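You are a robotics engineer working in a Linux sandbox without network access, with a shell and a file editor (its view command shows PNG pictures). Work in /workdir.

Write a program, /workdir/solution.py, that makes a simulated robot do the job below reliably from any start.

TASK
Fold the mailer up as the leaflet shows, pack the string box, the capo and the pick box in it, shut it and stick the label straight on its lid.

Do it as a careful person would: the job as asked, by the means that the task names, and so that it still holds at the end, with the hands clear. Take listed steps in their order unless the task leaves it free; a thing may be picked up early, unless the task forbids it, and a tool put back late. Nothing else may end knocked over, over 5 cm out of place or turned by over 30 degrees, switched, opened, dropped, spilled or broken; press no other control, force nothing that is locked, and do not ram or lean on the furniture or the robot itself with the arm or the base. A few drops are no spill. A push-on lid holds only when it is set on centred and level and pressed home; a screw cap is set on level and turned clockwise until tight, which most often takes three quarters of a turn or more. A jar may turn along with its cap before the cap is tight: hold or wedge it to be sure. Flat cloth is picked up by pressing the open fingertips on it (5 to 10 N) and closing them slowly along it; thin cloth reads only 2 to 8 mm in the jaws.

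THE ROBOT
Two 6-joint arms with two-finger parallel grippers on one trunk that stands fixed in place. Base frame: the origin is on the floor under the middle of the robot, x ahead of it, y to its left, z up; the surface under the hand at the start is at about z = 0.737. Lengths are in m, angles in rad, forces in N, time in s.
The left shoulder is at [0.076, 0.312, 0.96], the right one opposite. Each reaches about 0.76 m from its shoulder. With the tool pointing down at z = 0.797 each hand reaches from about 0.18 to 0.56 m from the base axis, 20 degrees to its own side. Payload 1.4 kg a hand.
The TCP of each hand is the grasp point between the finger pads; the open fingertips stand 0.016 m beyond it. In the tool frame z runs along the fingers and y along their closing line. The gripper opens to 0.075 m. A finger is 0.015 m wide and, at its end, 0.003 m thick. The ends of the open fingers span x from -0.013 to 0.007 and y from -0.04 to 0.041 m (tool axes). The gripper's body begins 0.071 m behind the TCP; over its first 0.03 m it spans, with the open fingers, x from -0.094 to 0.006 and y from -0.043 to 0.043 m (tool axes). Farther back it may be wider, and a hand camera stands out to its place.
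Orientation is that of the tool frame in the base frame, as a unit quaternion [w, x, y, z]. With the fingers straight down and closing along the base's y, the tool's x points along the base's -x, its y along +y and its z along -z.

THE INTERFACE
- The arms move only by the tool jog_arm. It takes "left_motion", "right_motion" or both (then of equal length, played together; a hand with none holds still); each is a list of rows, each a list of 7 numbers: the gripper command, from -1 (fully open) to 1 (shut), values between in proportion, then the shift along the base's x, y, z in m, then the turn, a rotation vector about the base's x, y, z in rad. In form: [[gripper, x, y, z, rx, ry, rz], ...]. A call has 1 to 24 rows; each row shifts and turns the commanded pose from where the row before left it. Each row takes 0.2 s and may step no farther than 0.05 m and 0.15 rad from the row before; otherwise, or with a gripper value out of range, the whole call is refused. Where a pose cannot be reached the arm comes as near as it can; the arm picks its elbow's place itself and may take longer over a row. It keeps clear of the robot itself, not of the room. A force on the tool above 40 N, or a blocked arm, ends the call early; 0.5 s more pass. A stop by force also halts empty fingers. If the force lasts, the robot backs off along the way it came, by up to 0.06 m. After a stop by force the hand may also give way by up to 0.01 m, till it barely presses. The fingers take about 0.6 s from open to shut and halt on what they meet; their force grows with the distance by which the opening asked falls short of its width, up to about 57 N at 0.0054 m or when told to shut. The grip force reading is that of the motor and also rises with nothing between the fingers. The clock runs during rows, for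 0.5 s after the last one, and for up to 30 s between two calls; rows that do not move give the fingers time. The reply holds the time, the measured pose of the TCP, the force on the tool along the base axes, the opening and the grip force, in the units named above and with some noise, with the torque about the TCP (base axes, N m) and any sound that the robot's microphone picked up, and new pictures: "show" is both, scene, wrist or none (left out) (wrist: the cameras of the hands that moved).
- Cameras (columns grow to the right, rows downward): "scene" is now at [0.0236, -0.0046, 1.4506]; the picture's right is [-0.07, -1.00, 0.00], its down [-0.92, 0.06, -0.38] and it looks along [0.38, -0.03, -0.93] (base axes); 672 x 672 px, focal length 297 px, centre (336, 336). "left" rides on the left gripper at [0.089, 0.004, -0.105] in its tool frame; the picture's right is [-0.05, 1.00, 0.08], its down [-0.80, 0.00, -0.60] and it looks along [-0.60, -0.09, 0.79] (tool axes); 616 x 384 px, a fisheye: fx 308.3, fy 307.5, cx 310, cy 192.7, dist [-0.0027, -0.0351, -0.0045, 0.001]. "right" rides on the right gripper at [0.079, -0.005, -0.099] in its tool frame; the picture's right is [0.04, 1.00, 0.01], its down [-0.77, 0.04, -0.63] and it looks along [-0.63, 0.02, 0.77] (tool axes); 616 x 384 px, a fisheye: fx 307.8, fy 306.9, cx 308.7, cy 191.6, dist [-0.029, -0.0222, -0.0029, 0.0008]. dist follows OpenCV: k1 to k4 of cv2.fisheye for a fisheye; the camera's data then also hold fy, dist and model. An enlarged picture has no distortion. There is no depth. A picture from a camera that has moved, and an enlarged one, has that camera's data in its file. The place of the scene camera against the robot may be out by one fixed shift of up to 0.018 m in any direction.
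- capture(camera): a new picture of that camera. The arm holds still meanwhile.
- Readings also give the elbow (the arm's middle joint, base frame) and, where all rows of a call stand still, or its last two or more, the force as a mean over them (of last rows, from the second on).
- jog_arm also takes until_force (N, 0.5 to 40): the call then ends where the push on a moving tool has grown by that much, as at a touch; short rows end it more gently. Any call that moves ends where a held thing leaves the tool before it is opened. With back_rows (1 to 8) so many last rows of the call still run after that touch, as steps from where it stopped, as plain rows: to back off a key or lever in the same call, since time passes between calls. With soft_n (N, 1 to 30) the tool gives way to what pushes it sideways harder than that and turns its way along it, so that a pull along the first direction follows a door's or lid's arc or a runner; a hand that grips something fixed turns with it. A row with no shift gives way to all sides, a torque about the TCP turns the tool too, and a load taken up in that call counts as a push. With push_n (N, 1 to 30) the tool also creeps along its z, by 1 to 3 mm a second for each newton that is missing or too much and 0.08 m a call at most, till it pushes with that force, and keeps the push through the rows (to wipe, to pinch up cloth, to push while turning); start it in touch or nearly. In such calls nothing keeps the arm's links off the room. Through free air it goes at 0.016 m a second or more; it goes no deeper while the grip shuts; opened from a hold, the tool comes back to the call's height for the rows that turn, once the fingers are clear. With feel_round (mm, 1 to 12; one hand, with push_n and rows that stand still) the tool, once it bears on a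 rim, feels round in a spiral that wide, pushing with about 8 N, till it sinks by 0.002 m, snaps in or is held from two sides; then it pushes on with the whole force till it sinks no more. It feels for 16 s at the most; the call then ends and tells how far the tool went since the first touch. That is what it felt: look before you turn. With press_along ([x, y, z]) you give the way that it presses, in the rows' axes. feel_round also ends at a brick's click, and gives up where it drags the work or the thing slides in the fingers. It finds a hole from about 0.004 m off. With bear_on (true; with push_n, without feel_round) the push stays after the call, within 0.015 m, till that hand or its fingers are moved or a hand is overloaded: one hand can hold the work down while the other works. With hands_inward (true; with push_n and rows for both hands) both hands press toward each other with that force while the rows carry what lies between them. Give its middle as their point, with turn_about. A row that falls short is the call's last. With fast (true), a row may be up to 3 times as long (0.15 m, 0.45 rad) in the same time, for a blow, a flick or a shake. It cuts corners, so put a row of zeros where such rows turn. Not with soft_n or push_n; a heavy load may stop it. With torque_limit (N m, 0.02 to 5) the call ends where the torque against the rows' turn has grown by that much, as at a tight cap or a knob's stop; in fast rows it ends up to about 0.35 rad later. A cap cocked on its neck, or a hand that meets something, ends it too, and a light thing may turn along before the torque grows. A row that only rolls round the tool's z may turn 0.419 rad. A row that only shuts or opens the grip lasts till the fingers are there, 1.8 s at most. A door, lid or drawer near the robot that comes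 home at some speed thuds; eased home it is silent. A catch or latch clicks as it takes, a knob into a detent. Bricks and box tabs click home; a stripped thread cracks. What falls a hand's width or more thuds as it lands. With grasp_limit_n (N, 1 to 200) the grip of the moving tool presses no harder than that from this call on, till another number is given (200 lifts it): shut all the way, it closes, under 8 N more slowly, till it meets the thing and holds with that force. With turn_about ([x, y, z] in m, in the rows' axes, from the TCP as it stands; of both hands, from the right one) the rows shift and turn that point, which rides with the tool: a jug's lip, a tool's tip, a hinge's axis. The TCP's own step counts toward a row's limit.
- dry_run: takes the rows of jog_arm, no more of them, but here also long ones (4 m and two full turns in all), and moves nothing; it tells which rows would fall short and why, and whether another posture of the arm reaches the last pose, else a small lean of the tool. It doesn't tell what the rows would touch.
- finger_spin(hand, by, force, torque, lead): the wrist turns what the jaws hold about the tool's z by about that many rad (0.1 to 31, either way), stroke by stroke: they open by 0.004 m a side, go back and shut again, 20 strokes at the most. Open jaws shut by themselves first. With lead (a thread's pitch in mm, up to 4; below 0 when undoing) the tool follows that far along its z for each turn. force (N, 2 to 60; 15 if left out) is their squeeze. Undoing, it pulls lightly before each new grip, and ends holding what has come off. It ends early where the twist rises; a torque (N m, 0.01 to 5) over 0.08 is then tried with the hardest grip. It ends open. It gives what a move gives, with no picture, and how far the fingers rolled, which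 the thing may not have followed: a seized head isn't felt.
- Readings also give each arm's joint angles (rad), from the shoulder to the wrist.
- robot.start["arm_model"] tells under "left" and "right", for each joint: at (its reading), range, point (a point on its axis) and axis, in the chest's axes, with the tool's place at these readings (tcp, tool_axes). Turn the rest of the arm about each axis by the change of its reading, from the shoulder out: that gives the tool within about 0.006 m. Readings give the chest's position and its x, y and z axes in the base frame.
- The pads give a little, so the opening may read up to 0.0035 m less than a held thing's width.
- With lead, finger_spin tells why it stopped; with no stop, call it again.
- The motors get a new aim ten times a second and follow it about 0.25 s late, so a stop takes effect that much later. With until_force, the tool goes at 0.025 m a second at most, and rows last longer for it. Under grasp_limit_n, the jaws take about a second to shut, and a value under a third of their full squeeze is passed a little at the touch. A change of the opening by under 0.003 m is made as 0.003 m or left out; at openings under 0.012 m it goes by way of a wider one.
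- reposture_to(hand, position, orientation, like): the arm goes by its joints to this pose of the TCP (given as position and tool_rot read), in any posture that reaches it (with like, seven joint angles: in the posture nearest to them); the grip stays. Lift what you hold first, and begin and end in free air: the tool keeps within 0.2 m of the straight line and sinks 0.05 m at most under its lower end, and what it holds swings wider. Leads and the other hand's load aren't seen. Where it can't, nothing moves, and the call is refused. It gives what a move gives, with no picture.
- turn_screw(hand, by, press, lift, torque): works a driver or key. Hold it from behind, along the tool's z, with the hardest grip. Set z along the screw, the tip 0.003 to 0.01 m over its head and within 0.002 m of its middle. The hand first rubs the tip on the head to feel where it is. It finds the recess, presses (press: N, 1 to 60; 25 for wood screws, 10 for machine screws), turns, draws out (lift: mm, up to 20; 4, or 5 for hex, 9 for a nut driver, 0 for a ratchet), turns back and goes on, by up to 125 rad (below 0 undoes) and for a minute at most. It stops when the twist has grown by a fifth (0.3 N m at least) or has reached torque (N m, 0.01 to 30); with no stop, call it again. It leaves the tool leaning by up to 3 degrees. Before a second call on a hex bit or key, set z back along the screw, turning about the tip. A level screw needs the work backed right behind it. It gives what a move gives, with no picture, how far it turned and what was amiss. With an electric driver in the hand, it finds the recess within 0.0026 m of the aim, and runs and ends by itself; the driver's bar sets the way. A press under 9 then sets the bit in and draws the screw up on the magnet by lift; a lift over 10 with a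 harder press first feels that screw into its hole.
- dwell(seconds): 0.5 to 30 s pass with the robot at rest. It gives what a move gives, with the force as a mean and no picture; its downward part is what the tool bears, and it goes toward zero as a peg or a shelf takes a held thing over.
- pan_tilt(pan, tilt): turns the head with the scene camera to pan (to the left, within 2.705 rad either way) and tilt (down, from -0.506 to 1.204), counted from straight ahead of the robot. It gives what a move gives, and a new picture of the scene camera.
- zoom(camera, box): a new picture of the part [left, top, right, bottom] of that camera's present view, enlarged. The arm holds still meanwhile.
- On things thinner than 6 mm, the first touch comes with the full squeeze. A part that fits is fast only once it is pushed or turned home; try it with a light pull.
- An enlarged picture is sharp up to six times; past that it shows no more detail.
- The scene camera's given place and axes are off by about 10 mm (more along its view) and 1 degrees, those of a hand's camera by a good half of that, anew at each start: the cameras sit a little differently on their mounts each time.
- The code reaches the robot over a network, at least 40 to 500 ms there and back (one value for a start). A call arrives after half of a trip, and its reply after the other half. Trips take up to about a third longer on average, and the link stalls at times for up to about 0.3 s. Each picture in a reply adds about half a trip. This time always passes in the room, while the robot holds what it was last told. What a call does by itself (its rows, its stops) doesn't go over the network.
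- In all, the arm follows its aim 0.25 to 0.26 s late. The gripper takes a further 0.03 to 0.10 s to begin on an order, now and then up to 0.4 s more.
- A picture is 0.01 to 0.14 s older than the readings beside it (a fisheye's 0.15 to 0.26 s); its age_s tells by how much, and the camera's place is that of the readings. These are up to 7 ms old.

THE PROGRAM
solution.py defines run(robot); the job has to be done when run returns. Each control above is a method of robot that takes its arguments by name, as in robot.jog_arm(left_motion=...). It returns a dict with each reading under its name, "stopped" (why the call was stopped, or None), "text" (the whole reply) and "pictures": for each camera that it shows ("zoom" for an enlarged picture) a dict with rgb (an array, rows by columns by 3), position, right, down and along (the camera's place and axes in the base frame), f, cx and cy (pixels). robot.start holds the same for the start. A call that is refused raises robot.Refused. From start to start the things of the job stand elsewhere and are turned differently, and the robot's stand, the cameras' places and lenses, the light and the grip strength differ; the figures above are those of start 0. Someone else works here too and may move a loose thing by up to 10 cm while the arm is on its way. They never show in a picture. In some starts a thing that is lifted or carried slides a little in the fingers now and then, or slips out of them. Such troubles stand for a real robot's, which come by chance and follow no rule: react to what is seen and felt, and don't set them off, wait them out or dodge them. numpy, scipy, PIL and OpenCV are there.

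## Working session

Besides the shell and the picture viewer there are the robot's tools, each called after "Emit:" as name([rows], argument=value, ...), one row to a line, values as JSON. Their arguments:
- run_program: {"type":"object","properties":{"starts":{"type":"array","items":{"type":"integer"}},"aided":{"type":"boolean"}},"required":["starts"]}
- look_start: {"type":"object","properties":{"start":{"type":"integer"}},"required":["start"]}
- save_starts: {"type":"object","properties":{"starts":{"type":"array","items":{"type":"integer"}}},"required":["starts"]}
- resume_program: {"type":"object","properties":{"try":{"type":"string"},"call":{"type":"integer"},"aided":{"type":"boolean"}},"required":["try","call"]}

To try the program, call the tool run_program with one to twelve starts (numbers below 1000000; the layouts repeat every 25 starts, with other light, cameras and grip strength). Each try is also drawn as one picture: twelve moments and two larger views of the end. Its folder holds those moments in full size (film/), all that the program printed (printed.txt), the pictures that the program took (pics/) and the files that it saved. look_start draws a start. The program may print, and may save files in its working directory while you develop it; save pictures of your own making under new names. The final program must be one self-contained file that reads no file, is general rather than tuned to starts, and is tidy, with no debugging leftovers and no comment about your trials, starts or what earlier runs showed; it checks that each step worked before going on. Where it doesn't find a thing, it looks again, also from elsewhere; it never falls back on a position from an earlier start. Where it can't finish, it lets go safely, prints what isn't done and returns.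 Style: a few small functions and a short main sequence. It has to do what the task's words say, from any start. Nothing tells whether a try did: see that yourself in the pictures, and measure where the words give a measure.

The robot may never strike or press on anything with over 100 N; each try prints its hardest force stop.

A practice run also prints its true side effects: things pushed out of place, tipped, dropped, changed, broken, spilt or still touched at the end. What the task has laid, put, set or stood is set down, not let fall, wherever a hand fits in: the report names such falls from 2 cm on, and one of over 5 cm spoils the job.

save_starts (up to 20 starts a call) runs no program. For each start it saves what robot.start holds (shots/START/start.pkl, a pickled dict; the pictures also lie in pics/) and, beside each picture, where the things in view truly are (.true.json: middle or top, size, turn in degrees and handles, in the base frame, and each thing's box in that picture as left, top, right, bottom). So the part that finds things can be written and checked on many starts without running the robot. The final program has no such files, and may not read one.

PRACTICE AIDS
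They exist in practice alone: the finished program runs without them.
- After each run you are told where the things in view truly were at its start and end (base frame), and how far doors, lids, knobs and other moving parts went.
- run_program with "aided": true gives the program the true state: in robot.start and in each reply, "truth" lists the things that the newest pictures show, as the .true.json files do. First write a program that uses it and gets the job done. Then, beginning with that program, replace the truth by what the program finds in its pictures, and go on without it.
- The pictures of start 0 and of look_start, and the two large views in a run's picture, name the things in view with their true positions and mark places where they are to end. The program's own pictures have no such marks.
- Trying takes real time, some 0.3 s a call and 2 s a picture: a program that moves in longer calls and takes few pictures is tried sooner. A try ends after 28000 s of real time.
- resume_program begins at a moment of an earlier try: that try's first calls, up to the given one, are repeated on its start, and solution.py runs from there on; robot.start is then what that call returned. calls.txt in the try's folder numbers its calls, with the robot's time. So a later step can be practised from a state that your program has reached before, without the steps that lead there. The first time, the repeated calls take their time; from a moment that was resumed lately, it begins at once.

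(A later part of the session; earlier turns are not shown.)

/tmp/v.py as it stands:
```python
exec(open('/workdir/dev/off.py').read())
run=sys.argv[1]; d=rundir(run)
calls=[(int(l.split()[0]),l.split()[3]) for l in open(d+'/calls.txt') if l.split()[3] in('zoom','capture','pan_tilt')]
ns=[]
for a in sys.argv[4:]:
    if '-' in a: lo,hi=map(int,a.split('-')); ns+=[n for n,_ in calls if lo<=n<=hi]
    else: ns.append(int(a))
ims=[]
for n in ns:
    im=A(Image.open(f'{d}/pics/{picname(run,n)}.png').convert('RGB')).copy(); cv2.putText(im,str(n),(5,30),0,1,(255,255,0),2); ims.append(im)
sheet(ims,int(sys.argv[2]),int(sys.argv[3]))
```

```bash
cd /workdir; cat src/i_sides.py src/f_find.py
```

```text
# ---------------------------------------------------------------- ears and side walls

def ear_options(rig, hand, wall, peak):
    """Ways to push an ear of a standing wall round with the shut fingertips, low down so that the wall is not bent back.
    For each step the hand leans so that it clears the lid, and turns as little as may be from the step before."""
    s, name = SIDE[hand], wall[0] + "ear" + END[hand]
    ear, upward, card = crease(rig, name, 72 * FORE[wall]), crease(rig, wall, 0).along(rig.world.angle(wall)), rig.world.card([name], **{wall: 92})
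    leans = A([leaning(rig.way(s * np.cos(way), -np.sin(way)), tilt, -s * roll)
               for tilt, way, roll in product(range(8, 65, 8), rad(np.arange(-60, 121, 20)), range(-80, 121, 20))])
    turning = 8 * (3 - np.einsum("aij,bij->ab", leans, leans))
    dislikes, costs, chains = np.zeros(len(leans)), np.zeros(len(leans)), [[]] * len(leans)
    for k, angle in enumerate(np.linspace(rig.world.angle(name) - 16, peak, 14)):
        overhang = (ear.along(angle + 90) @ leans @ FINGER_EDGES[FINGER_EDGES[:, 2] > -0.045].T).max(1)
        dislike = 2 * (1 + leans[:, 2, 2]) + short(-overhang, -0.006, 0.003 if angle > 140 else 0.007)
        pushes = [[pose.back(0.06), pose.back(0.03)] * (k == 0) + [pose] for R in leans for pose in [sweeping(ear, 43, angle, R, 35, upward)]]
        before = (costs + turning).argmin(1)
        costs = (costs + turning).min(1) + np.minimum(rig.rate(hand, list(zip(dislike, pushes)), card)[0], 1000)
        dislikes, chains = dislikes[before] + dislike / 4, [chains[j] + push for j, push in zip(before, pushes)]
    for j in costs.argsort()[:25]:
        yield dislikes[j], Way(push=chains[j], leave=[pose.moved(UP * 0.005) for pose in chains[j][-2:-5:-1]] + [chains[j][-4].back(0.06)])


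def hold_for_side(rig, hand, force):
    """The plan by which the other hand holds the mailer while this one works at its side."""
    other = OTHER[hand]
    if rig.world.angle("outer" + END[other]) > 80:
        return wall_grip_options(rig, other, 22), rig.world.card(side_parts(other))
    return pin_options(rig, [(abs(u - 40) / 30, SIDE[other] * u, -4) for u in (25, 40, 58)], force), rig.world.card(lid=rig.world.angle("lid") + 8)


def fold_ear(rig, hand, wall):
    world, ear = rig.world, wall[0] + "ear" + END[hand]

    def step(tries):
        way = set_to(rig, FOR_SIDES, hand, lambda: ((ear_options(rig, hand, wall, 170 + 4 * tries), world.card([ear])), hold_for_side(rig, hand, 16)))
        rig.move({hand: way.push}, step=0.015, wait=10 + 10 * tries)
        rig.move({hand: way.leave}, step=0.02)
        world.expect(**{ear: 90})

    def is_in(tries):
        look(rig, {ear: range(-30, 121, 3)})
        return world.angle(ear) > 82 - 3 * tries
    persist(rig, f"folding the {hand} {wall} ear in", step, is_in)


def side_lift_options(rig, hand):
    """Ways to prise a side flap up, bend its inner wall over, take that by the faces and lift the outer wall with it."""
    s, outer = SIDE[hand], crease(rig, "outer" + END[hand], -8)
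    lying = rig.world.angle("top" + END[hand]) < 20
    for slant, lean, camera in product((-8, 0, 8), (0, 12, 24, 32), (s, -s)):
        def held(angle, direction, radius=25, gap=0.0, force=0.0):
            return Pose(outer.next(55, angle).at(radius, direction), outer.tool(direction, s * lean, camera), gap, force * outer.along(angle + 90))

        def behind(direction, radius=59.6, overlap=16, angle=0, gap=0.0, force=0.0):
            return outer.next(55, angle).pushing(radius, direction, outer.tool(72, s * lean, camera), gap, overlap, force)
        up = prise_way(outer, 114.6, 20, slant, camera, 8)[:6] + [
            prise_way(outer.next(55, 7), 59.6, a, np.interp(a, (20, 80), (slant, s * lean)), camera, grip)[-1]
            for a, grip in ((10, 7), (30, 5.5), (48, 4.5), (65, 4), (80, 3.5), (93, 2.5))]
        yield (slant / 5) ** 2 + lean / 20, Way(
            prise=up * lying, under=[behind(75, 82, 0, gap=0.05), behind(55, 82, 0), behind(30, 82, 0), behind(8, 69, 0)],
            bend=[behind(a, angle=lift, force=1.8) for a, lift in ((45, 7), (75, 7), (100, 6), (120, 4), (140, 1), (155, 0), (168, 0))],
            over=[behind(a) for a in (150, 120, 90, 60)] + [held(0, 80, 80), held(0, 88, 75, 0.06), held(0, 88, gap=0.06)], pinch=[held(0, 88)],
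            lift=[held(20, 94, force=4.5), held(42, 98, force=4.5), held(62, 102, force=4)],
            leave=[held(34, 100), held(30, 100, gap=0.04), held(30, 92, 75, OPEN)])


def lift_side(rig, hand):
    world, flap = rig.world, side_parts(hand)[:3]
    way = set_to(rig, FOR_SIDES, hand, lambda: ((side_lift_options(rig, hand), world.card(flap)), hold_for_side(rig, hand, 18)))
    if way.prise:
        prise(rig, hand, way.prise)
    rig.push(hand, way.under, step=0.02)
    rig.push(hand, way.bend, step=0.012, wait=18)
    rig.push(hand, way.over, step=0.02)
    pinch(rig, hand, way.pinch)
    rig.push(hand, way.lift, step=0.01, wait=16)
    rig.push(hand, way.leave, step=0.012)
    world.expect(**dict(zip(flap, (28, 66, 0))))


def side_roll_options(rig, hand):
    """Ways to stand a side wall up with one finger, tip its inner wall over with the other and squeeze it home."""
    s, start = SIDE[hand], rig.world.angle("outer" + END[hand])
    for place, lean, camera in product((-6, -16), (12, 20, 28), (s, -s)):
        outer = crease(rig, "outer" + END[hand], place)

        def fork(angle, tool, gap=OPEN, overlap=12, force=3.5, length=56):
            return outer.pushing(length, angle, outer.tool(tool, s * lean, camera), max(gap, 0.0094), overlap, force).moved(gap=gap)
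        yield (lean / 25) ** 2 - (place + 6) / 20, Way(
            near=[fork(start, 85, OPEN, -30, 0, 75), fork(start - 6, 65, OPEN, -15, 0, 66), fork(start - 10, 55, OPEN, 8, 0)],
            stand=[fork(35, 52), fork(55, 46), fork(72, 40), fork(85, 36)],
            roll=[fork(*pose, 2.5) for pose in ((84, 36, 0.04, 12), (84, 55, 0.04, 13), (84, 72, 0.04, 16), (85, 84, 0.044, 22),
                                                (86, 90, 0.044, 32), (87, 90, 0.04, 42))],
            home=[fork(88, 90, 0, 42, 1), fork(90, 93, 0, 50, 0)],
            leave=[fork(90, 90, gap, overlap, 0).moved(outer.flat * out) for gap, overlap, out in (
                (0.03, 48, 0.008), (0.04, 20, 0.015), (0.07, -20, 0.035), (0.07, -70, 0.035))])


def press_home(rig, hand, squeeze, deep):
    """Work the inner wall in over the ears, then stroke it down till its tabs click into the floor."""
    for _ in range(8):
        rig.move({hand: [squeeze]}, step=0.008, wait=4, grasp_limit_n=200)
        gap = rig.gap(hand)
        if gap < 0.012:
            rig.move({hand: [squeeze, deep.moved(force=-18 * UP)]}, step=0.012, wait=4, grasp_limit_n=22)
            rig.move({hand: [deep]}, step=0.015)
            if rig.heard("click"):
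                return
        rig.move({hand: [squeeze.moved(gap=min(gap + 0.016, OPEN))]}, step=0.008, wait=1, grasp_limit_n=200)


def roll_side(rig, hand):
    world, flap = rig.world, side_parts(hand)
    way = set_to(rig, FOR_SIDES, hand, lambda: ((side_roll_options(rig, hand), world.card(flap)), hold_for_side(rig, hand, 18)))
    rig.heard("click")
    rig.move({hand: way.near}, step=0.02)
    rig.track(hand, way.stand)
    rig.trim[hand] *= 0
    rig.move({hand: way.roll}, step=0.008, wait=2)
    press_home(rig, hand, *way.home)
    rig.push(hand, way.leave[:1], wait=3, grasp_limit_n=200)
    rig.move({hand: way.leave}, step=0.02)
    world.expect(**dict(zip(flap, (90, 84, 96))))


def fold_side(rig, hand):
    world = rig.world
    outer, top, inner = side_parts(hand)[:3]

    def step(_):
        (roll_side if world.angle(outer) > 15 and world.angle(top) + world.angle(inner) > 45 else lift_side)(rig, hand)

    def stands(_):
        look(rig, {outer: range(0, 96, 4), top: range(-int(world.angle(inner)), 181 - int(world.angle(inner)), 6)})
        return world.angle(outer) > 80 and world.angle(top) + world.angle(inner) > 165
    persist(rig, f"folding the {hand} side wall", step, stands, 7)
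    world.fix(front=89, back=89, **{outer: 90, top: 84, inner: 96, "fear" + END[hand]: 90, "bear" + END[hand]: 90})
# ---------------------------------------------------------------- finding things

TABLE = 0.74        # the table's height, to within 0.015 m
LABEL_HEIGHT = 0.0744
# The things to pack: size, and weights of log red, green and blue whose least sum marks the colour.
ITEMS = {"string box": ((0.086, 0.043, 0.020), [(1, -1, 0), (0.6, 0, -0.6)]),
         "pick box": ((0.055, 0.038, 0.020), [(-1, 1, 0), (0, 1, -1)]),
         "capo": ((0.070, 0.040, 0.022), [(-1, 0, 1), (0, -1, 1)])}
NAME_FIELD = A([0.885, 0.455])      # the share of their length and width that the white field on top takes up


def rectangle(length, width, n=8):
    """Points along a rectangle's sides and their outward normals."""
    s = (np.arange(n) + 0.5) / n - 0.5
    rows = A([(length * (a / 2 + b * t), width * (b / 2 + a * t), 0, a, b, 0) for a, b in ((1, 0), (0, 1), (-1, 0), (0, -1)) for t in s])
    return rows[:, :3], rows[:, 3:]


def search_outline(view, image, outline, near, within, yaws, step=0.005):
    """Score, place and yaw where a level outline, within (x, y) of a point, best matches steps down in an image."""
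    grid = np.stack(np.meshgrid(np.arange(-0.1, 1.2, step), np.arange(-0.9, 1.1, step), near[2:], indexing="ij"), -1)[:, :, 0]
    uv = view.project(grid)
    slope = np.stack(np.gradient(cv2.GaussianBlur(sample(image, uv), (0, 0), 1.2)), -1) * view.sees(uv)[..., None]
    slope = (slope / (np.linalg.norm(slope, axis=-1, keepdims=True) + 0.03)).astype(np.float32)
    allowed = (np.abs(grid - near)[..., :2] < within).all(-1)
    n, found = int(np.linalg.norm(outline[0], axis=1).max() / step) + 1, []
    for yaw in yaws:
        points, normals = (a @ rot(UP * yaw).T[:, :2] for a in outline)
        kernel = np.zeros((2 * n + 1, 2 * n + 1, 2), np.float32)
        np.add.at(kernel, tuple((np.round(points / step).astype(int) + n).T), -normals / len(points))
        score = sum(cv2.filter2D(slope[..., k], -1, kernel[..., k]) for k in (0, 1)) * allowed
        found.append((score.max(), grid.reshape(-1, 3)[score.argmax()], yaw))
    return max(found, key=lambda f: f[0])


def find_rectangles(view, image, size, centre, far):
    """The level rectangles of about this size, around centre and at its height, that are bright in an image; the plainest first."""
    step = max(far / 400, size[1] / 100)
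    grid = centre + np.stack(np.meshgrid(*[np.arange(-far, far, step)] * 2, 0), -1)[:, :, 0]
    uv, found = view.project(grid), []
    plan = np.where(view.sees(uv), sample(image, uv), image.min())
    for level in np.arange(np.percentile(image, 20), plan.max(), 0.03):
        for outline in cv2.findContours((plan > level).astype(np.uint8), cv2.RETR_LIST, cv2.CHAIN_APPROX_SIMPLE)[0]:
            if not 0.7 < -cv2.contourArea(outline, True) * step ** 2 / np.prod(size) < 1.5:
                continue
            corner = outline.min((0, 1)) - 1
            solid = cv2.fillPoly(np.zeros(np.ptp(outline, (0, 1))[::-1] + 3, np.uint8), [outline - corner], 1)
            solid = np.argwhere(cv2.morphologyEx(solid, cv2.MORPH_OPEN, disc(size[1] / 4 / step)).T) + corner
            (x, y), (a, b), yaw = cv2.minAreaRect(solid if len(solid) else corner[None])
            sides = A([max(a, b), min(a, b), 0]) * step
            if np.abs(sides[:2] / size - 1).max() < 0.17 and len(solid) > 0.9 * (a + 0.5) * (b + 0.5):
                found.append(Block(grid[0, 0] + [x * step, y * step, 0], rot(UP * rad((yaw + 90 * (a >= b)) % 180 - 90)), sides / 2))
    groups = {tuple(k for k, b in enumerate(found) if np.linalg.norm(b.middle - a.middle) < size[1] / 2) for a in found}
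    return [found[group[len(group) // 2]] for group in sorted(groups, key=len, reverse=True) if len(group) > 2]


def find_label(view, centre, far):
    return next(iter(find_rectangles(view, whiteness(view.rgb), (0.09, 0.06), centre + UP * LABEL_HEIGHT, far)), None)


def find_item(name, view, centre, far):
    """Find a box by the white field on its top and the colour of its rim."""
    (*size, height), weights = ITEMS[name]
    colour, found = (np.log(view.rgb + 8.0) @ A(weights).T).min(2), [(0, None)]
    fields = find_rectangles(view, whiteness(view.rgb), size * NAME_FIELD, centre + UP * (height + 0.004), far)
    for (middle, axes, half), side in product(fields, (1, -1)):
        half = A([*half[:2] / NAME_FIELD, height / 2])
        middle = middle + axes @ (half * [0, 0.3 * side, -1])
        rim, out = (a @ axes.T for a in rectangle(*2 * half[:2] - 0.004))
        rim += middle - np.outer(np.sign(((view.p - middle - rim) * out).sum(1)), UP * half[2])
        tints = sample(colour, view.project(rim))
        if np.percentile(tints, 75) > 0.2:
            found.append((tints.mean(), Block(middle, axes, half)))
    return max(found, key=lambda f: f[0])[1]


def locate(rig, name, near):
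    """Find a thing with the head's camera: first near a place, then all over the table, with the arms here and there."""
    find, table = find_label if name == "label" else partial(find_item, name), rig.at(0, 0) * UP
    spots = sorted(([0.52, y, 0] for y in (0.65, 0.35, 0.05, -0.25, -0.55)), key=lambda spot: abs(spot[1] - near[1]))
    for swing, count in ((0.9, 2), (-0.4, 5), (0.9, 5), (0.3, 5)):
        rig.park(swing)
        for centre in A([near * LEVEL] + spots[:count]) + table:
            found = find(rig.close_view(centre, 0.25), centre, 0.27)
            if found:
                return found
    raise Trouble(f"the {name} is not to be seen")


def find_border(view, image, length, near, within, yaws):
    """The space beyond the line across the table, near a point, at which an image steps up."""
    line = np.outer(np.linspace(-0.5, 0.5, 41), [0, length, 0])
    _, middle, yaw = search_outline(view, image, (line, 0 * line + [-1, 0, 0]), near, within, yaws)
    return Block(middle + rot(UP * yaw) @ [0.5, 0, 0], rot(UP * yaw), A([0.5, length, 0.3]))


def note_label(rig, label):
    rig.obstacles["label"] = label
    rig.obstacles["feeder"] = Block(label.middle + label.axes @ [0.038, 0, -0.037], label.axes, A([0.06, 0.061, 0.037]))
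    free = max(0.24, (label.middle - TRUNK_CORNER) @ label.axes[:, 1])
    rig.obstacles["room"] = Block(label.middle - label.axes @ [0, free + 0.5, 0], label.axes, A([1, 0.5, 0.23]))


def survey(rig):
    """Find what stands on the table, and its front edge."""
    things, middle = rig.obstacles, rig.at(0, 0)
    note_label(rig, locate(rig, "label", middle + [0.09, -0.31, 0]))
    near = middle + [0.05, 0.33, 0]
    for name in ITEMS:
        things[name] = locate(rig, name, near)
        near = things[name].middle * LEVEL + middle * UP
    view, row = rig.close_view(near, 0.25), things["pick box"].middle - things["string box"].middle
    trays = [tray for tray in find_rectangles(view, brownness(view.rgb), (0.28, 0.17), near + UP * 0.005, 0.25) if tray.distance(near) < 0.02]
    tray = trays[0] if trays else Block(near, frame(UP, x=row), A([0.15, 0.095, 0]))
    things["tray"] = tray._replace(half=tray.half + UP * 0.005)
    view, ahead = rig.close_view(middle + [0.1, 0, 0], 0.5), things["label"].axes[:, 0]
    yaws = np.arcsin(ahead[1]) + rad(np.arange(-6, 7, 1.5))
    rig.table = find_border(view, -brownness(view.rgb), 0.8, middle - [0.17, 0, 0], (0.11, 0.01), yaws)
    things["leaflet"] = find_border(view, whiteness(view.rgb), 0.36, rig.table.middle, (0.04, 0.08), yaws)


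def find_blank(rig):
    """Lay the cut pattern on the blank in the head's pictures."""
    world, cut = rig.world, ~EDGE_CREASE & ~EDGE_SLIT & (EDGE_PANEL > 0)
    outline = EDGE_POINT[cut], np.cross(EDGE_WAY[cut], UP)
    rig.park(0.3)
    for swing in (0.9, 0.9, 0.3):
        view = rig.turn_head(0, 1.15)
        _, middle, yaw = search_outline(view, brownness(view.rgb), outline, A([0.47, 0, TABLE]), (0.28, 0.45), rad(np.arange(-270, 90, 3)))
        world.reset(world.BOX, [*middle, 0, 0, yaw], [0.03, 0.03, 0.012, 0, 0, 0.06])
        rig.obstacles.setdefault("room", Block(A([0, min(middle[1], 0) - 0.97, TABLE]), np.eye(3), A([1, 0.5, 0.3])))
        rig.park(swing)
        if world.see(rig.close_view(rig.at(0, 60), 0.29), WIDE):
            return
    raise Trouble("the flat mailer is not to be seen")


def calibrate(rig, hand):
    """Show the blank to a hand's camera from many sides, to learn where that hand truly is."""
    world, arm, poses = rig.world, rig.arms[hand], []
    for (u, v), (tilt, R) in product(((-50, 0), (50, 0), (0, 60), (0, 130)), LEANS):
        sight = R @ [-0.089, 0, 0.121]
        if tilt < 50 and sight[2] < -0.09:
            poses.append(Pose(rig.at(u, v) + sight * 0.09 / sight[2], R, OPEN))
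    cost, balls = rig.rate(hand, [(0, [pose]) for pose in poses], world.card())
    poses = [pose for pose, c, room in zip(poses, cost, rig.room(balls) - RADII) if c < 0.5 and room.min() > 0.05]
    joints = A([arm.inverse(pose.p, pose.R) for pose in poses]) * [1.5, 1, 1, 1, 1.5, 0.7]
    visited, views = [np.linalg.norm(joints - joints.mean(0), axis=1).argmin()], []
    while len(views) < 8 and len(visited) < 14:
        rig.travel({hand: poses[visited[-1]], OTHER[hand]: rig.parked(OTHER[hand])})
        view = rig.view(hand)
        if world.see(view, WIDE, world.search_turn(view)):
            views.append(view)
        apart = np.linalg.norm(joints[:, None] - joints[visited], axis=2)
        visited.append((apart.min(1) - 0.25 * apart[:, -1]).argmax())
    return len(views) > 5 and world.see_fingertips(views)


def get_bearings(rig):
    """Find everything and learn the errors of the arms and cameras, over again if the blank does not stay where it was."""
    for _ in range(3):
        rig.world = World(rig.arms)
        find_blank(rig)
        survey(rig)
        if all(calibrate(rig, hand) for hand in HANDS):
            rig.park()
            if rig.world.see(rig.close_view(rig.at(0, 60), 0.29)):
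                rig.world.reset(slice(None), rig.world.x, 0)
                return survey(rig)
    raise Trouble("the cameras do not agree on where the blank lies")


def look(rig, *searches):
    """Find the mailer again with the head's camera. Each search holds, for some creases, the angles to choose from."""
    world, folds = rig.world, rig.world.x[rig.world.FOLDS].copy()
    for far in (120, 280, 120, 0):
        if world.find(rig.close_view(rig.at(0, 50, 30), 0.275), *searches):
            return
        world.x[world.FOLDS] = folds
        rig.park(1.2)
        slides = product(*[range(-far, far + 1, 20)] * 2, range(-120, 121, 40))
        world.search(rig.close_view(rig.at(0, 50, 30), 0.25 + far / 1000), A(list(slides)) @ world.SLIDES)
    raise Trouble("the mailer is not to be made out")
```

```bash
cd /workdir; cat src/d_world.py
```

```text
# ---------------------------------------------------------------- what the pictures tell

def hand_blocks(gap):
    """Corners of the convex blocks that make up a hand, from the point between the fingertips (m)."""
    def block(*slices):
        return A([(x, y, z) for z, xs, ys in slices for x in xs for y in ys]) / 1000
    g = gap * 500
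    return [block((0, (-6, 7), (s * g, s * (g + 2.5))), (-20, (-21, 7), (s * g, s * (g + 6))),
                  (-72, (-80, 7), (s * g, s * (g + 26))), (-87, (-90, 7), (s * g, s * (g + 26)))) for s in (1, -1)] + [
        block((-85, (-93, 9), (-max(45, g + 28), max(45, g + 28))), (-112, (-93, 9), (-45, 45))),
        block((-112, (-75, -9), (-33, 33)), (-215, (-75, -9), (-33, 33))),
        block((-140, (-12, -10), (-7, 7)), (-152, (-12, -10), (-7, 7)), (-120, (85, 87), (-7, 7)), (-135, (95, 97), (-7, 7))),
        block((-108, (70, 112), (-22, 22)), (-152, (70, 112), (-22, 22)))]


HAND_CORNERS, CORNER_SPREAD = (np.concatenate(hand_blocks(gap))[np.r_[8:16, 24:64]] for gap in (0, 0.075))
CORNER_SPREAD = (CORNER_SPREAD - HAND_CORNERS) / 0.075
WIDE = 16, 10, 6, 4, 2.5, 2         # how far an edge is sought in each round of a fit, in pixels


class Outline(NamedTuple):
    """Edge samples in a picture: number, pixel, outward normal, offset from the card's middle plane, and whether a cut face shows."""
    k: np.ndarray
    uv: np.ndarray
    n: np.ndarray
    lift: np.ndarray
    cut: np.ndarray


class World:
    """A running estimate, with its covariance, of the arms' and cameras' errors and of the mailer's state."""

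    OFFSET = {"left": slice(0, 6), "right": slice(6, 12)}           # joint offsets
    PLAY = {"left": slice(12, 18), "right": slice(18, 24)}          # the joints' play in the newest picture
    MOUNT = {"left": slice(24, 30), "right": slice(30, 36), "scene": slice(36, 42)}
    BOX = slice(42, 48)                                             # x, y, z, two tilts, yaw
    PLACE = [42, 43, 47]                                            # x, y, yaw
    STAND = {"left": slice(48, 54), "right": slice(54, 60)}         # shift and turn of a whole arm
    FOLDS = slice(60, 60 + len(CREASES))
    SLIDES = np.eye(FOLDS.stop)[PLACE] * [[0.001], [0.001], [0.005]]        # the mailer's least moves on the table
    HOME = {"left": A([0.4, 0.28, 0.8]), "right": A([0.4, -0.28, 0.8])}     # where the readings are truest

    def __init__(self, arms):
        self.arms, self.locked = arms, {}       # the angles of the creases that cannot move any more
        joints, mount, stand = rad([0.5, 0.5, 0.5, 2, 2, 2.2]), [0.004, 0.004, 0.008] + [0.007] * 3, [0.0025] * 3 + [0.005, 0.005, 0]
        spread = np.r_[joints, joints, np.zeros(12), mount, mount, 0.012, 0.012, 0.018, [0.015] * 3, np.zeros(6), stand, stand, np.zeros(len(CREASES))]
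        self.x, ties = np.zeros(len(spread)), np.eye(len(spread))
        for hand, arm in arms.items():
            q = arm.inverse(self.HOME[hand], DOWN)
            p, _, points, axes = arm.forward(q)
            lever = np.cross(axes, points - p).T
            ties[self.STAND[hand], self.OFFSET[hand]][:3] = lever
            self.x[self.STAND[hand]] = [*(lever @ arm.sag(q)), -0.0035 * SIDE[hand], -0.011, 0]
        self.P = ties * (spread ** 2 + 1e-12) @ ties.T

    def reset(self, index, value, spread):
        self.x[index] = value
        self.P[index, :] = self.P[:, index] = 0
        k = np.arange(len(self.x))[index]
        self.P[k, k] = np.square(spread) + 1e-12

    def loosen(self, shift=0.004, turn=2.0):
        """Allow for the mailer having slid on the table."""
        self.P[self.PLACE, self.PLACE] += A([shift, shift, rad(turn)]) ** 2

    def expect(self, **degrees):
        self.x = self.x + self.bending(**{name: angle - self.angle(name) for name, angle in degrees.items()})

    def fix(self, **degrees):
        self.expect(**degrees)
        self.locked.update(degrees)

    def angle(self, name):
        return float(np.degrees(self.x[self.FOLDS][CREASES.index(name)]))

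    def box(self, x=None):
        b = (self.x if x is None else x)[self.BOX]
        return rot([0, 0, b[5]]) @ rot([b[3], b[4], 0]), b[:3].copy()

    def place(self):
        return self.x[self.PLACE]

    def panels(self, x=None):
        return fold((self.x if x is None else x)[self.FOLDS], *self.box(x))

    def card(self, without=(), **degrees):
        """Points all over the mailer, as it is and on the way to these crease angles."""
        now = self.x[self.FOLDS]
        later = [rad(degrees[name]) if name in degrees else angle for name, angle in zip(CREASES, now)]
        return np.concatenate([PANEL_POINTS[name] @ R.T + t for angles in np.linspace(now, later, 6 if degrees else 1)
                               for name, (R, t) in fold(angles, *self.box()).items() if name not in without])

    def true_pose(self, hand, q, p, R, x=None, bend=None):
        """Where something that rides on a hand truly is, given where the readings put it."""
        x = self.x if x is None else x
        arm = self.arms[hand]
        p0, R0 = arm.forward(q)[:2]
        p1, R1 = arm.forward(q + x[self.OFFSET[hand]] + x[self.PLAY[hand]] + (arm.sag(q) if bend is None else bend))[:2]
        home, shift, turn = self.HOME[hand], x[self.STAND[hand]][:3], rot(x[self.STAND[hand]][3:])
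        return home + shift + turn @ (p1 + R1 @ R0.T @ (p - p0) - home), turn @ R1 @ R0.T @ R

    def joints_for(self, hand, p, R, force):
        """The joint commands that bring the fingertips to true poses and make them press, but for the arm's weight."""
        home, shift, turn = self.HOME[hand], self.x[self.STAND[hand]][:3], rot(self.x[self.STAND[hand]][3:])
        q = self.arms[hand].inverse(home + (p - home - shift) @ turn, turn.T @ R)
        return q + self.arms[hand].give(q, force) - self.x[self.OFFSET[hand]]

    def aim(self, view, x=None):
        """Put a picture's camera where it truly was."""
        x = self.x if x is None else x
        p, R = view.told
        if view.name in HANDS:
            p, R = self.true_pose(view.name, view.q[view.name], p, R, x, view.bend)
        mount = x[self.MOUNT[view.name]]
        view.p, view.R = p + R @ mount[:3], R @ rot(mount[3:])
        return view

    def update(self, measure, active, weigh):
        """One step of an iterated Kalman filter; self.prior holds the belief before the measurement."""
        x0, P0 = self.prior
        miss = measure(self.x)
        J = np.zeros((len(miss), len(x0)))
        for k in active:
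            J[:, k] = (measure(self.x + 1e-5 * (np.arange(len(x0)) == k)) - miss) / 1e-5
        step = np.zeros(len(x0))
        for _ in range(5):
            Jw = J.T * weigh(miss + J @ step)
            P = np.linalg.solve(np.eye(len(x0)) + P0 @ Jw @ J, P0)
            step = x0 - self.x - P @ Jw @ (miss + J @ (x0 - self.x))
        self.x, self.P = self.x + step, (P + P.T) / 2
        return miss + J @ step

    def free(self, *slices):
        """The numbers in these parts of the state that are not known exactly."""
        k = np.concatenate([np.arange(len(self.x))[s] for s in slices])
        return k[np.diag(self.prior[1])[k] > 1e-10]

    def edges(self, x=None):
        """Points, directions and outward normals of the edge samples, and their panels' normals."""
        moves = list(self.panels(x).values())
        R, t = A([m[0] for m in moves])[EDGE_PANEL], A([m[1] for m in moves])[EDGE_PANEL]
        way = np.einsum("nij,nj->ni", R, EDGE_WAY)
        return np.einsum("nij,nj->ni", R, EDGE_POINT) + t, way, np.cross(way, R[:, :, 2]), R[:, :, 2]

    def card_along(self, origin, X):
        """For the rays from origin through X: how far along (X is at 1) they first meet a panel."""
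        best = np.full(len(X), np.inf)
        for name, (R, t) in self.panels().items():
            o, d = (origin - t) @ R, (X - origin) @ R
            s = (CARD / 2000 - o[2]) / np.where(np.abs(d[:, 2]) < 1e-9, 1e-9, d[:, 2])
            hit, poly = (o[:2] + s[:, None] * d[:, :2]) * 1000, A(PANELS[name][3], float)
            a, b = poly[None], np.roll(poly, -1, 0)[None]
            u, v = hit[:, :1], hit[:, 1:]
            crossed = ((a[..., 1] > v) != (b[..., 1] > v)) & (
                u < a[..., 0] + (v - a[..., 1]) * (b[..., 0] - a[..., 0]) / (b[..., 1] - a[..., 1] + 1e-9))
            best = np.where((crossed.sum(1) % 2 == 1) & (s > 0) & (s < best), s, best)
        return best

    def hand_mask(self, view):
        """The pixels of a picture that the hands and wrists may cover."""
        mask = np.zeros(view.rgb.shape[:2], np.uint8)
        for hand in HANDS:
            points = self.arms[hand].forward(view.q[hand] + self.x[self.OFFSET[hand]])[2] + self.x[self.STAND[hand]][:3]
            p, R = self.true_pose(hand, view.q[hand], *view.tools[hand])
            blocks = [p + b @ R.T for b in hand_blocks(view.gap[hand])[:3 if hand == view.name else None]]
            if hand != view.name:
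                cube = A([(x, y, z) for x in (-1, 1) for y in (-1, 1) for z in (-1, 1)]) * 0.036
                blocks += [np.r_[points[j] + cube, points[j + 1] + cube] for j in (2, 3, 4)]
            for b in blocks:
                if (((b - view.p) @ view.R[:, 2]) > 0.005).all():
                    uv = np.clip(view.project(b), -5000, 5000)
                    cv2.fillConvexPoly(mask, cv2.convexHull(uv.astype(np.int32)), 1)
        return cv2.dilate(mask, np.ones((7, 7), np.uint8))

    def outline_in(self, view):
        """The mailer's edge samples that a picture shows: those against the room and the cut faces that look at the camera."""
        X, way, out, normal = self.edges()
        uv = self.aim(view).project(X)
        along = unit(view.project(X + way * 1e-3) - uv + 1e-9)
        n = np.c_[along[:, 1], -along[:, 0]]
        n *= np.sign(((view.project(X + out * 1e-3) - uv) * n).sum(1) + 1e-9)[:, None]
        sight, reach = unit(view.p - X), np.linalg.norm(view.p - X, axis=1)
        facing, end_on = (normal * sight).sum(1), (out * sight).sum(1)
        cut = ~EDGE_CREASE & (end_on > 0.55) & (X[:, 2] > self.box()[1][2] + 0.007)
        lift = np.where(end_on > 0, -1 * EDGE_CREASE, 1) * np.sign(facing) * CARD / 2000
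        if view.hands is None:
            view.hands = self.hand_mask(view)
        k = np.flatnonzero(view.sees(uv) & (sample(view.hands, uv) == 0))
        beyond = view.p + view.ray(uv[k] + n[k] * 0.003 * view.f[0] / reach[k, None])
        k = k[cut[k] | (np.abs(facing[k]) > 0.12) & (self.card_along(view.p, beyond) == np.inf)]
        k = k[(1 - self.card_along(view.p, X[k] - out[k] * 1e-3 * ~cut[k, None])) * reach[k] < 0.004]
        return Outline(k, view.project(X[k] + normal[k] * lift[k, None]), n[k], lift[k, None], cut[k])

    def see(self, view, reaches=WIDE[1:], turn=0.0):
        """Fit the mailer's outline to a picture; tells whether most of it was found."""
        own = [self.MOUNT[view.name]]
        if view.name in HANDS:
            self.reset(self.PLAY[view.name], 0, rad([0.15, 0.08, 0.08, 0.2, 0.15, 0.3]))
            own += [self.OFFSET[view.name], self.STAND[view.name], self.PLAY[view.name]]
        self.prior = self.x.copy(), self.P.copy()
        active = self.free(*own, self.BOX, self.FOLDS)
        self.x[own[0]][3:] += turn
        for reach in reaches:
            k, uv, n, lift, cut = self.outline_in(view)
            s = np.arange(-reach, reach + 0.1, 0.25)
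            strength = view.edge_strength(uv + n * s[:, None, None], n, cut)
            best = strength.argmax(0)
            found = (strength.max(0) > 0.1) & (best > 0) & (best < len(s) - 1)
            target = uv + n * (s[best] - 0.2 * ~cut)[:, None]

            def measure(x):
                X, _, _, normal = self.edges(x)
                return ((self.aim(view, x).project(X[k] + normal[k] * lift) - target) * n).sum(1)[found]
            miss = self.update(measure, active, lambda r: 0.5 / (1 + (r / (reach / 3)) ** 2) ** 2)
        found[found] = np.abs(miss) < 1.3
        view.marks, view.share = (uv, found), found.sum() / max(len(k), 40)
        if view.share < 0.55:
            self.x, self.P = self.prior
        self.aim(view)
        return view.share >= 0.55

    def search_turn(self, view):
        """The turn of a camera that best lays the mailer's outline on the picture."""
        (uv, n), brown, options = self.outline_in(view)[1:3], cv2.GaussianBlur(view.cues[0], (0, 0), 2), []
        shifts = np.stack(np.meshgrid(*[np.arange(-42, 43, 3)] * 2), -1).reshape(-1, 1, 2)
        for roll in rad(np.arange(-6, 7, 2)):
            rolled = view.project(view.p + view.ray(uv) @ rot(view.R[:, 2] * roll))
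            score = np.clip(sample(brown, rolled + shifts - 4 * n) - sample(brown, rolled + shifts + 4 * n), 0, 0.35).sum(1)
            du, dv = shifts[score.argmax(), 0] / view.f
            options.append((score.max(), dv, -du, -roll))
        return A(max(options)[1:])

    def sketch(self, view):
        """The mailer's faces, creases and cut edges as a picture would show them, at half its size."""
        canvas, shapes = np.zeros(view.clues.shape, np.uint8), [SIDES[name] @ R.T + t for name, (R, t) in self.panels().items()]
        eye = self.aim(view).p
        for name, shape in sorted(zip(PANELS, shapes), key=lambda s: (3 * s[1][..., 2] - np.linalg.norm(s[1] - eye, axis=-1)).mean()):
            lines, bent, slots = np.int32(view.project(shape) * 8 - 3.5), SIDE_BENT[name], 4 * len(SLOTS) * (name == "floor")
            cv2.fillPoly(canvas, [lines[slots:, 0].copy()], (255, 0, 0), cv2.LINE_AA, 4)
            cv2.polylines(canvas, list(lines[bent]), False, (160, 255, 0), 1, cv2.LINE_AA, 4)
            cv2.polylines(canvas, list(lines[~bent]), False, (160, 0, 255), 1, cv2.LINE_AA, 4)
        return canvas

    def search(self, view, changes, price=0.0):
        """Make that one of these changes to the state by which the mailer best fits a picture; each has its price."""
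        if view.hands is None:
            view.hands = self.hand_mask(self.aim(view))
        clues, start, scores = view.clues * (view.hands[::2, ::2, None] == 0), self.x.copy(), []
        for change in changes:
            self.x = start + change
            scores.append(np.vdot(self.sketch(view).astype(np.float32), clues) / 255)
        self.x = start + changes[(A(scores) - price).argmax()]

    def nudge(self, view, ways, scales):
        """Search along each of these ways through the state in turn, in ever finer steps."""
        for scale, way in product(scales, ways):
            steps = np.arange(-4, 5) * scale
            self.search(view, np.outer(steps, way), 0.5 * np.abs(steps))

    def bending(self, **degrees):
        """The change of the state that bends these creases by so much."""
        return np.r_[np.zeros(self.FOLDS.start), rad([degrees.get(name, 0) for name in CREASES])]

    def search_folds(self, view, choices):
        """Of the angles to choose from for each crease, take those that best fit a picture."""
        bends = A(list(product(*choices.values()))) - [self.angle(name) for name in choices]
        self.search(view, [self.bending(**dict(zip(choices, bend))) for bend in bends], 0.2 * np.abs(bends).sum(1))

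    def raised(self):
        return [name for name, (R, t) in self.panels().items() if (PANEL_POINTS[name] @ R[2] + t[2]).max() > self.box()[1][2] + 0.007]

    def find(self, view, *searches):
        """Find the mailer near its place and its raised panels near their angles. Each search holds angles to choose from as well."""
        self.expect(**self.locked)
        start, found = self.x, []
        for folds_first in (False, True)[:1 + bool(searches)]:
            for choices in searches * folds_first:
                self.search_folds(view, choices)
            self.nudge(view, self.SLIDES, (8, 4, 2, 1))
            for choices in searches:
                self.search_folds(view, choices)
            loose = [name for name in self.raised() if name not in self.locked]
            bends = [self.bending(**{name: 1}) for name in loose] + [
                self.bending(**{a: 1, b: -1.4}) for a, b in (("back", "lid"), ("outerL", "topL"), ("outerR", "topR")) if a in loose]
            self.nudge(view, [*bends, *self.SLIDES / 2], (5, 2, 1))
            found, self.x = found + [self.x - start], start
        self.search(view, found)
        self.reset(self.FOLDS, self.x[self.FOLDS], rad(1.5) * np.isin(CREASES, self.raised()))
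        self.loosen()
        return self.see(view, WIDE[3:])

    def see_fingertips(self, views):
        """Tie a hand's camera to its open fingertips, from those pictures that show them against the card."""
        view = views[-1]
        p, R = view.tools[view.name]
        tips = A([p + R @ [0.0065, s * (view.gap[view.name] / 2 + 0.002), 0] for s in (-1, 1)])

        def predict(x):
            mount = x[self.MOUNT[view.name]]
            view.p, view.R = view.told[0] + view.told[1] @ mount[:3], view.told[1] @ rot(mount[3:])
            return view.project(tips)
        found = []
        for uv in predict(self.x):
            window = uv + A([(du, dv) for du in (-22, 0, 22) for dv in (-22, 0, 22)])
            clear = [v for v in views if (self.card_along(self.aim(v).p, v.p + v.ray(window)) < np.inf).all()]
            found.append(np.median([find_fingertip(v.rgb, uv) for v in clear], axis=0) if clear else [np.nan] * 2)
        found = A(found)
        use = ~np.isnan(found)
        self.prior = self.x.copy(), self.P.copy()
        self.update(lambda x: (predict(x) - found)[use], self.free(self.MOUNT[view.name]), lambda r: 2 / (1 + (r / 8) ** 2))
        return use.all()


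def find_fingertip(rgb, uv):
    """The top of the dark finger near uv, seen against card."""
    u, v = np.round(uv).astype(int) - 22
    crop = rgb[v:v + 52, u:u + 44].astype(np.float32)
    red = cv2.resize(cv2.GaussianBlur(crop[..., 0] * 1.5 - crop[..., 2], (0, 0), 0.6), None, fx=4, fy=4, interpolation=cv2.INTER_CUBIC)
    dark = red < (np.percentile(red[-40:], 10) + np.median(red[:40])) / 2
    _, labels, stats, _ = cv2.connectedComponentsWithStats(dark.astype(np.uint8))
    rows, cols = np.nonzero(labels == 1 + stats[1:, cv2.CC_STAT_AREA].argmax())
    return A([u + (cols[rows < rows.min() + 5].mean() + 0.5) / 4 - 0.5, v + rows.min() / 4 - 0.5])


class View(Camera):
    """A picture together with the robot's readings at that moment."""

    def __init__(self, picture, name, readings, arms):
        super().__init__(picture)
        self.name, self.told, self.hands = name, (self.p, self.R), None
        self.q = {h: A(readings[h + "_joint angles"])[JOINTS] for h in HANDS}
        self.gap = {h: readings[h + "_finger_gap"] for h in HANDS}
        self.tools = {h: read_pose(readings, h) for h in HANDS}
        self.bend = arms[name].sag(self.q[name]) if name in HANDS else None

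    @cached_property
    def cues(self):
        return brownness(self.rgb), flutes(self.rgb)

    @cached_property
    def clues(self):
        """How much each pixel, at half the picture's size, speaks for or against a face of card, a crease and a cut edge."""
        brown, light = self.cues[0], np.log(cv2.GaussianBlur(self.rgb.astype(np.float32), (0, 0), 0.8) + 20)
        glare = np.exp(2 * np.clip(light[..., 0] - np.percentile(light[..., 0], 35) - 0.2, 0, 0.4))      # it bleaches the card
        card = (brown - np.percentile(brown, 40)) * glare - 0.14
        fine = cv2.GaussianBlur(np.abs(light - cv2.GaussianBlur(light, (0, 0), 2)).sum(2), (0, 0), 1.8) + 1e-3
        fine = np.log(fine / np.median(fine))
        clues = np.stack([np.clip(card * 6, -0.5, 0.5), np.clip(fine - 0.5, -0.5, 0.7), np.clip(fine - 1.4, -1, 1.6)], -1)
        return cv2.resize(clues, None, fx=0.5, fy=0.5, interpolation=cv2.INTER_AREA)

    def edge_strength(self, uv, n, cut):
        """How much the picture looks like the card's edge at these pixels: dark flutes for a cut face, else a step from brown."""
        brown, dark = self.cues
        return np.where(cut, 2 * sample(dark, uv), sample(brown, uv - n) - sample(brown, uv + n))


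def read_pose(readings, hand):
    R = Rotation.from_quat(np.roll(readings[hand + "_tool_rot"], -1)).as_matrix()
    return A(readings[hand + "_position"]) + R @ TIP, R
```

```bash
cd /workdir; cat m.py ed.py tr mo; ls runs | tail -12; ls runs/$(ls runs | grep '^109' | head -1) | head -50 | tr '\n' ' '; cat dev/all.py; cat dev/v.py; ls dev
```

```text
import sys,glob,os,re
from PIL import Image,ImageDraw
# usage: m.py RUN(or 'last') width cols pattern...   (pattern: glob on pic names, or index range a-b)
def rundir(x):
    if x=='last': return sorted(glob.glob('runs/*'),key=os.path.getmtime)[-1]
    return sorted(glob.glob('runs/'+x+'*'))[-1] if not os.path.isdir('runs/'+x) else 'runs/'+x
if __name__=='__main__':
    d=rundir(sys.argv[1]); w=int(sys.argv[2]); cols=int(sys.argv[3]); fs=[]
    for p in sys.argv[4:]:
        if '/' in p: fs+=sorted(glob.glob(d+'/'+p))
        elif re.match(r'^\d+-\d+(:\w+)?$',p):
            r,*k=p.split(':'); a,b=map(int,r.split('-')); fs+=[f for f in sorted(glob.glob(d+'/pics/*'+(k[0] if k else '')+'.png')) if a<=int(os.path.basename(f).split('_')[0])<=b]
        else: fs+=sorted(glob.glob(d+'/pics/'+p+'*.png'))
    ims=[Image.open(f).convert('RGB') for f in fs]
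    ims=[i.resize((w,int(i.height*w/i.width)),Image.LANCZOS) for i in ims]
    rows=[ims[i:i+cols] for i in range(0,len(ims),cols)]
    H=sum(max(i.height for i in r) for r in rows); M=Image.new('RGB',(w*min(cols,len(ims)),H)); y=0;k=0
    for r in rows:
        for j,i in enumerate(r):
            ImageDraw.Draw(i).text((3,3),os.path.basename(fs[k])[:-4],fill=(255,255,0)); M.paste(i,(j*w,y));k+=1
        y+=max(i.height for i in r)
    M.save('/tmp/a.png'); print(d,len(fs),M.size)
import glob
def sub(f,a,b):
    f=glob.glob(f'/workdir/src/{f}*')[0] if '/' not in f else '/workdir/'+f
    s=open(f).read(); assert s.count(a)==1,(f,a[:60],s.count(a)); open(f,'w').write(s.replace(a,b))
#!/bin/sh
# tr RUN [from [to]]
grep -v 'look ([^)]*) err \[ *-\?[012] *-\?[012] *-\?[01]\] *$\| why \| see \| best \|locate\| plan [0-9] ' runs/$1/trace.txt | awk -v a=${2:-0} -v b=${3:-99999} '$1>=a && $1<=b' | sed 's/err \[ *-\?[012] *-\?[012] *-\?[01]\]//; s/  */ /g; s/crowd.*//; s/ t=[0-9]*$//; s/\(peak\|prised\|done F[0-9/]*\) ([^)]*)/\1/; s/folding the //; s/raising the //; s/: the force on the tool passed.*//' | cut -c1-170
#!/bin/sh
./mk.py "$@" && python3 dev/mock.py ${S:-13}
105_start3
106_start3
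107_start13
108_start13
109_start1
109_start12
109_start13
109_start16
109_start2
109_start5
109_start7
109_start9
calls.txt data.pkl film film.png mark_0.pkl mark_143.pkl mark_168.pkl mark_174.pkl mark_192.pkl mark_198.pkl mark_216.pkl mark_230.pkl mark_248.pkl mark_270.pkl mark_313.pkl mark_348.pkl mark_363.pkl mark_375.pkl mark_391.pkl mark_392.pkl mark_404.pkl mark_418.pkl mark_444.pkl mark_459.pkl mark_488.pkl mark_515.pkl mark_557.pkl mark_79.pkl mark_80.pkl ov_004_s.jpg ov_017_l.jpg ov_020_l.jpg ov_024_l.jpg ov_027_l.jpg ov_031_l.jpg ov_034_l.jpg ov_037_l.jpg ov_041_l.jpg ov_045_r.jpg ov_048_r.jpg ov_051_r.jpg ov_055_r.jpg ov_058_r.jpg ov_061_r.jpg ov_064_r.jpg ov_067_r.jpg ov_069_s.jpg ov_080_s.jpg ov_093_s.jpg ov_111_s.jpg def run(robot): drive(robot)
exec(open('/workdir/dev/off.py').read())
os.system('rm -f /tmp/a.png'); run=sys.argv[1]; d=rundir(run)
calls=[(int(l.split()[0]),l.split()[3]) for l in open(d+'/calls.txt') if l.split()[3] in('zoom','capture','pan_tilt')]
ns=[]
for a in sys.argv[4:]:
    if '-' in a: lo,hi=map(int,a.split('-')); ns+=[n for n,_ in calls if lo<=n<=hi]
    else: ns.append(int(a))
ims=[]
for n in ns:
    im=A(Image.open(f'{d}/pics/{picname(run,n)}.png').convert('RGB')).copy(); cv2.putText(im,str(n),(5,30),0,1,(255,255,0),2); ims.append(im)
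sheet(ims,int(sys.argv[2]),int(sys.argv[3]))
all.py
base.py
cheat.py
dbg.py
ev.py
ev2.py
fr.py
lib.py
mock.py
off.py
ov.py
probe.py
reach.py
rect.py
sl.py
tips.py
top.py
v.py
vis.py
x40.py
x41.py
x42.py
```

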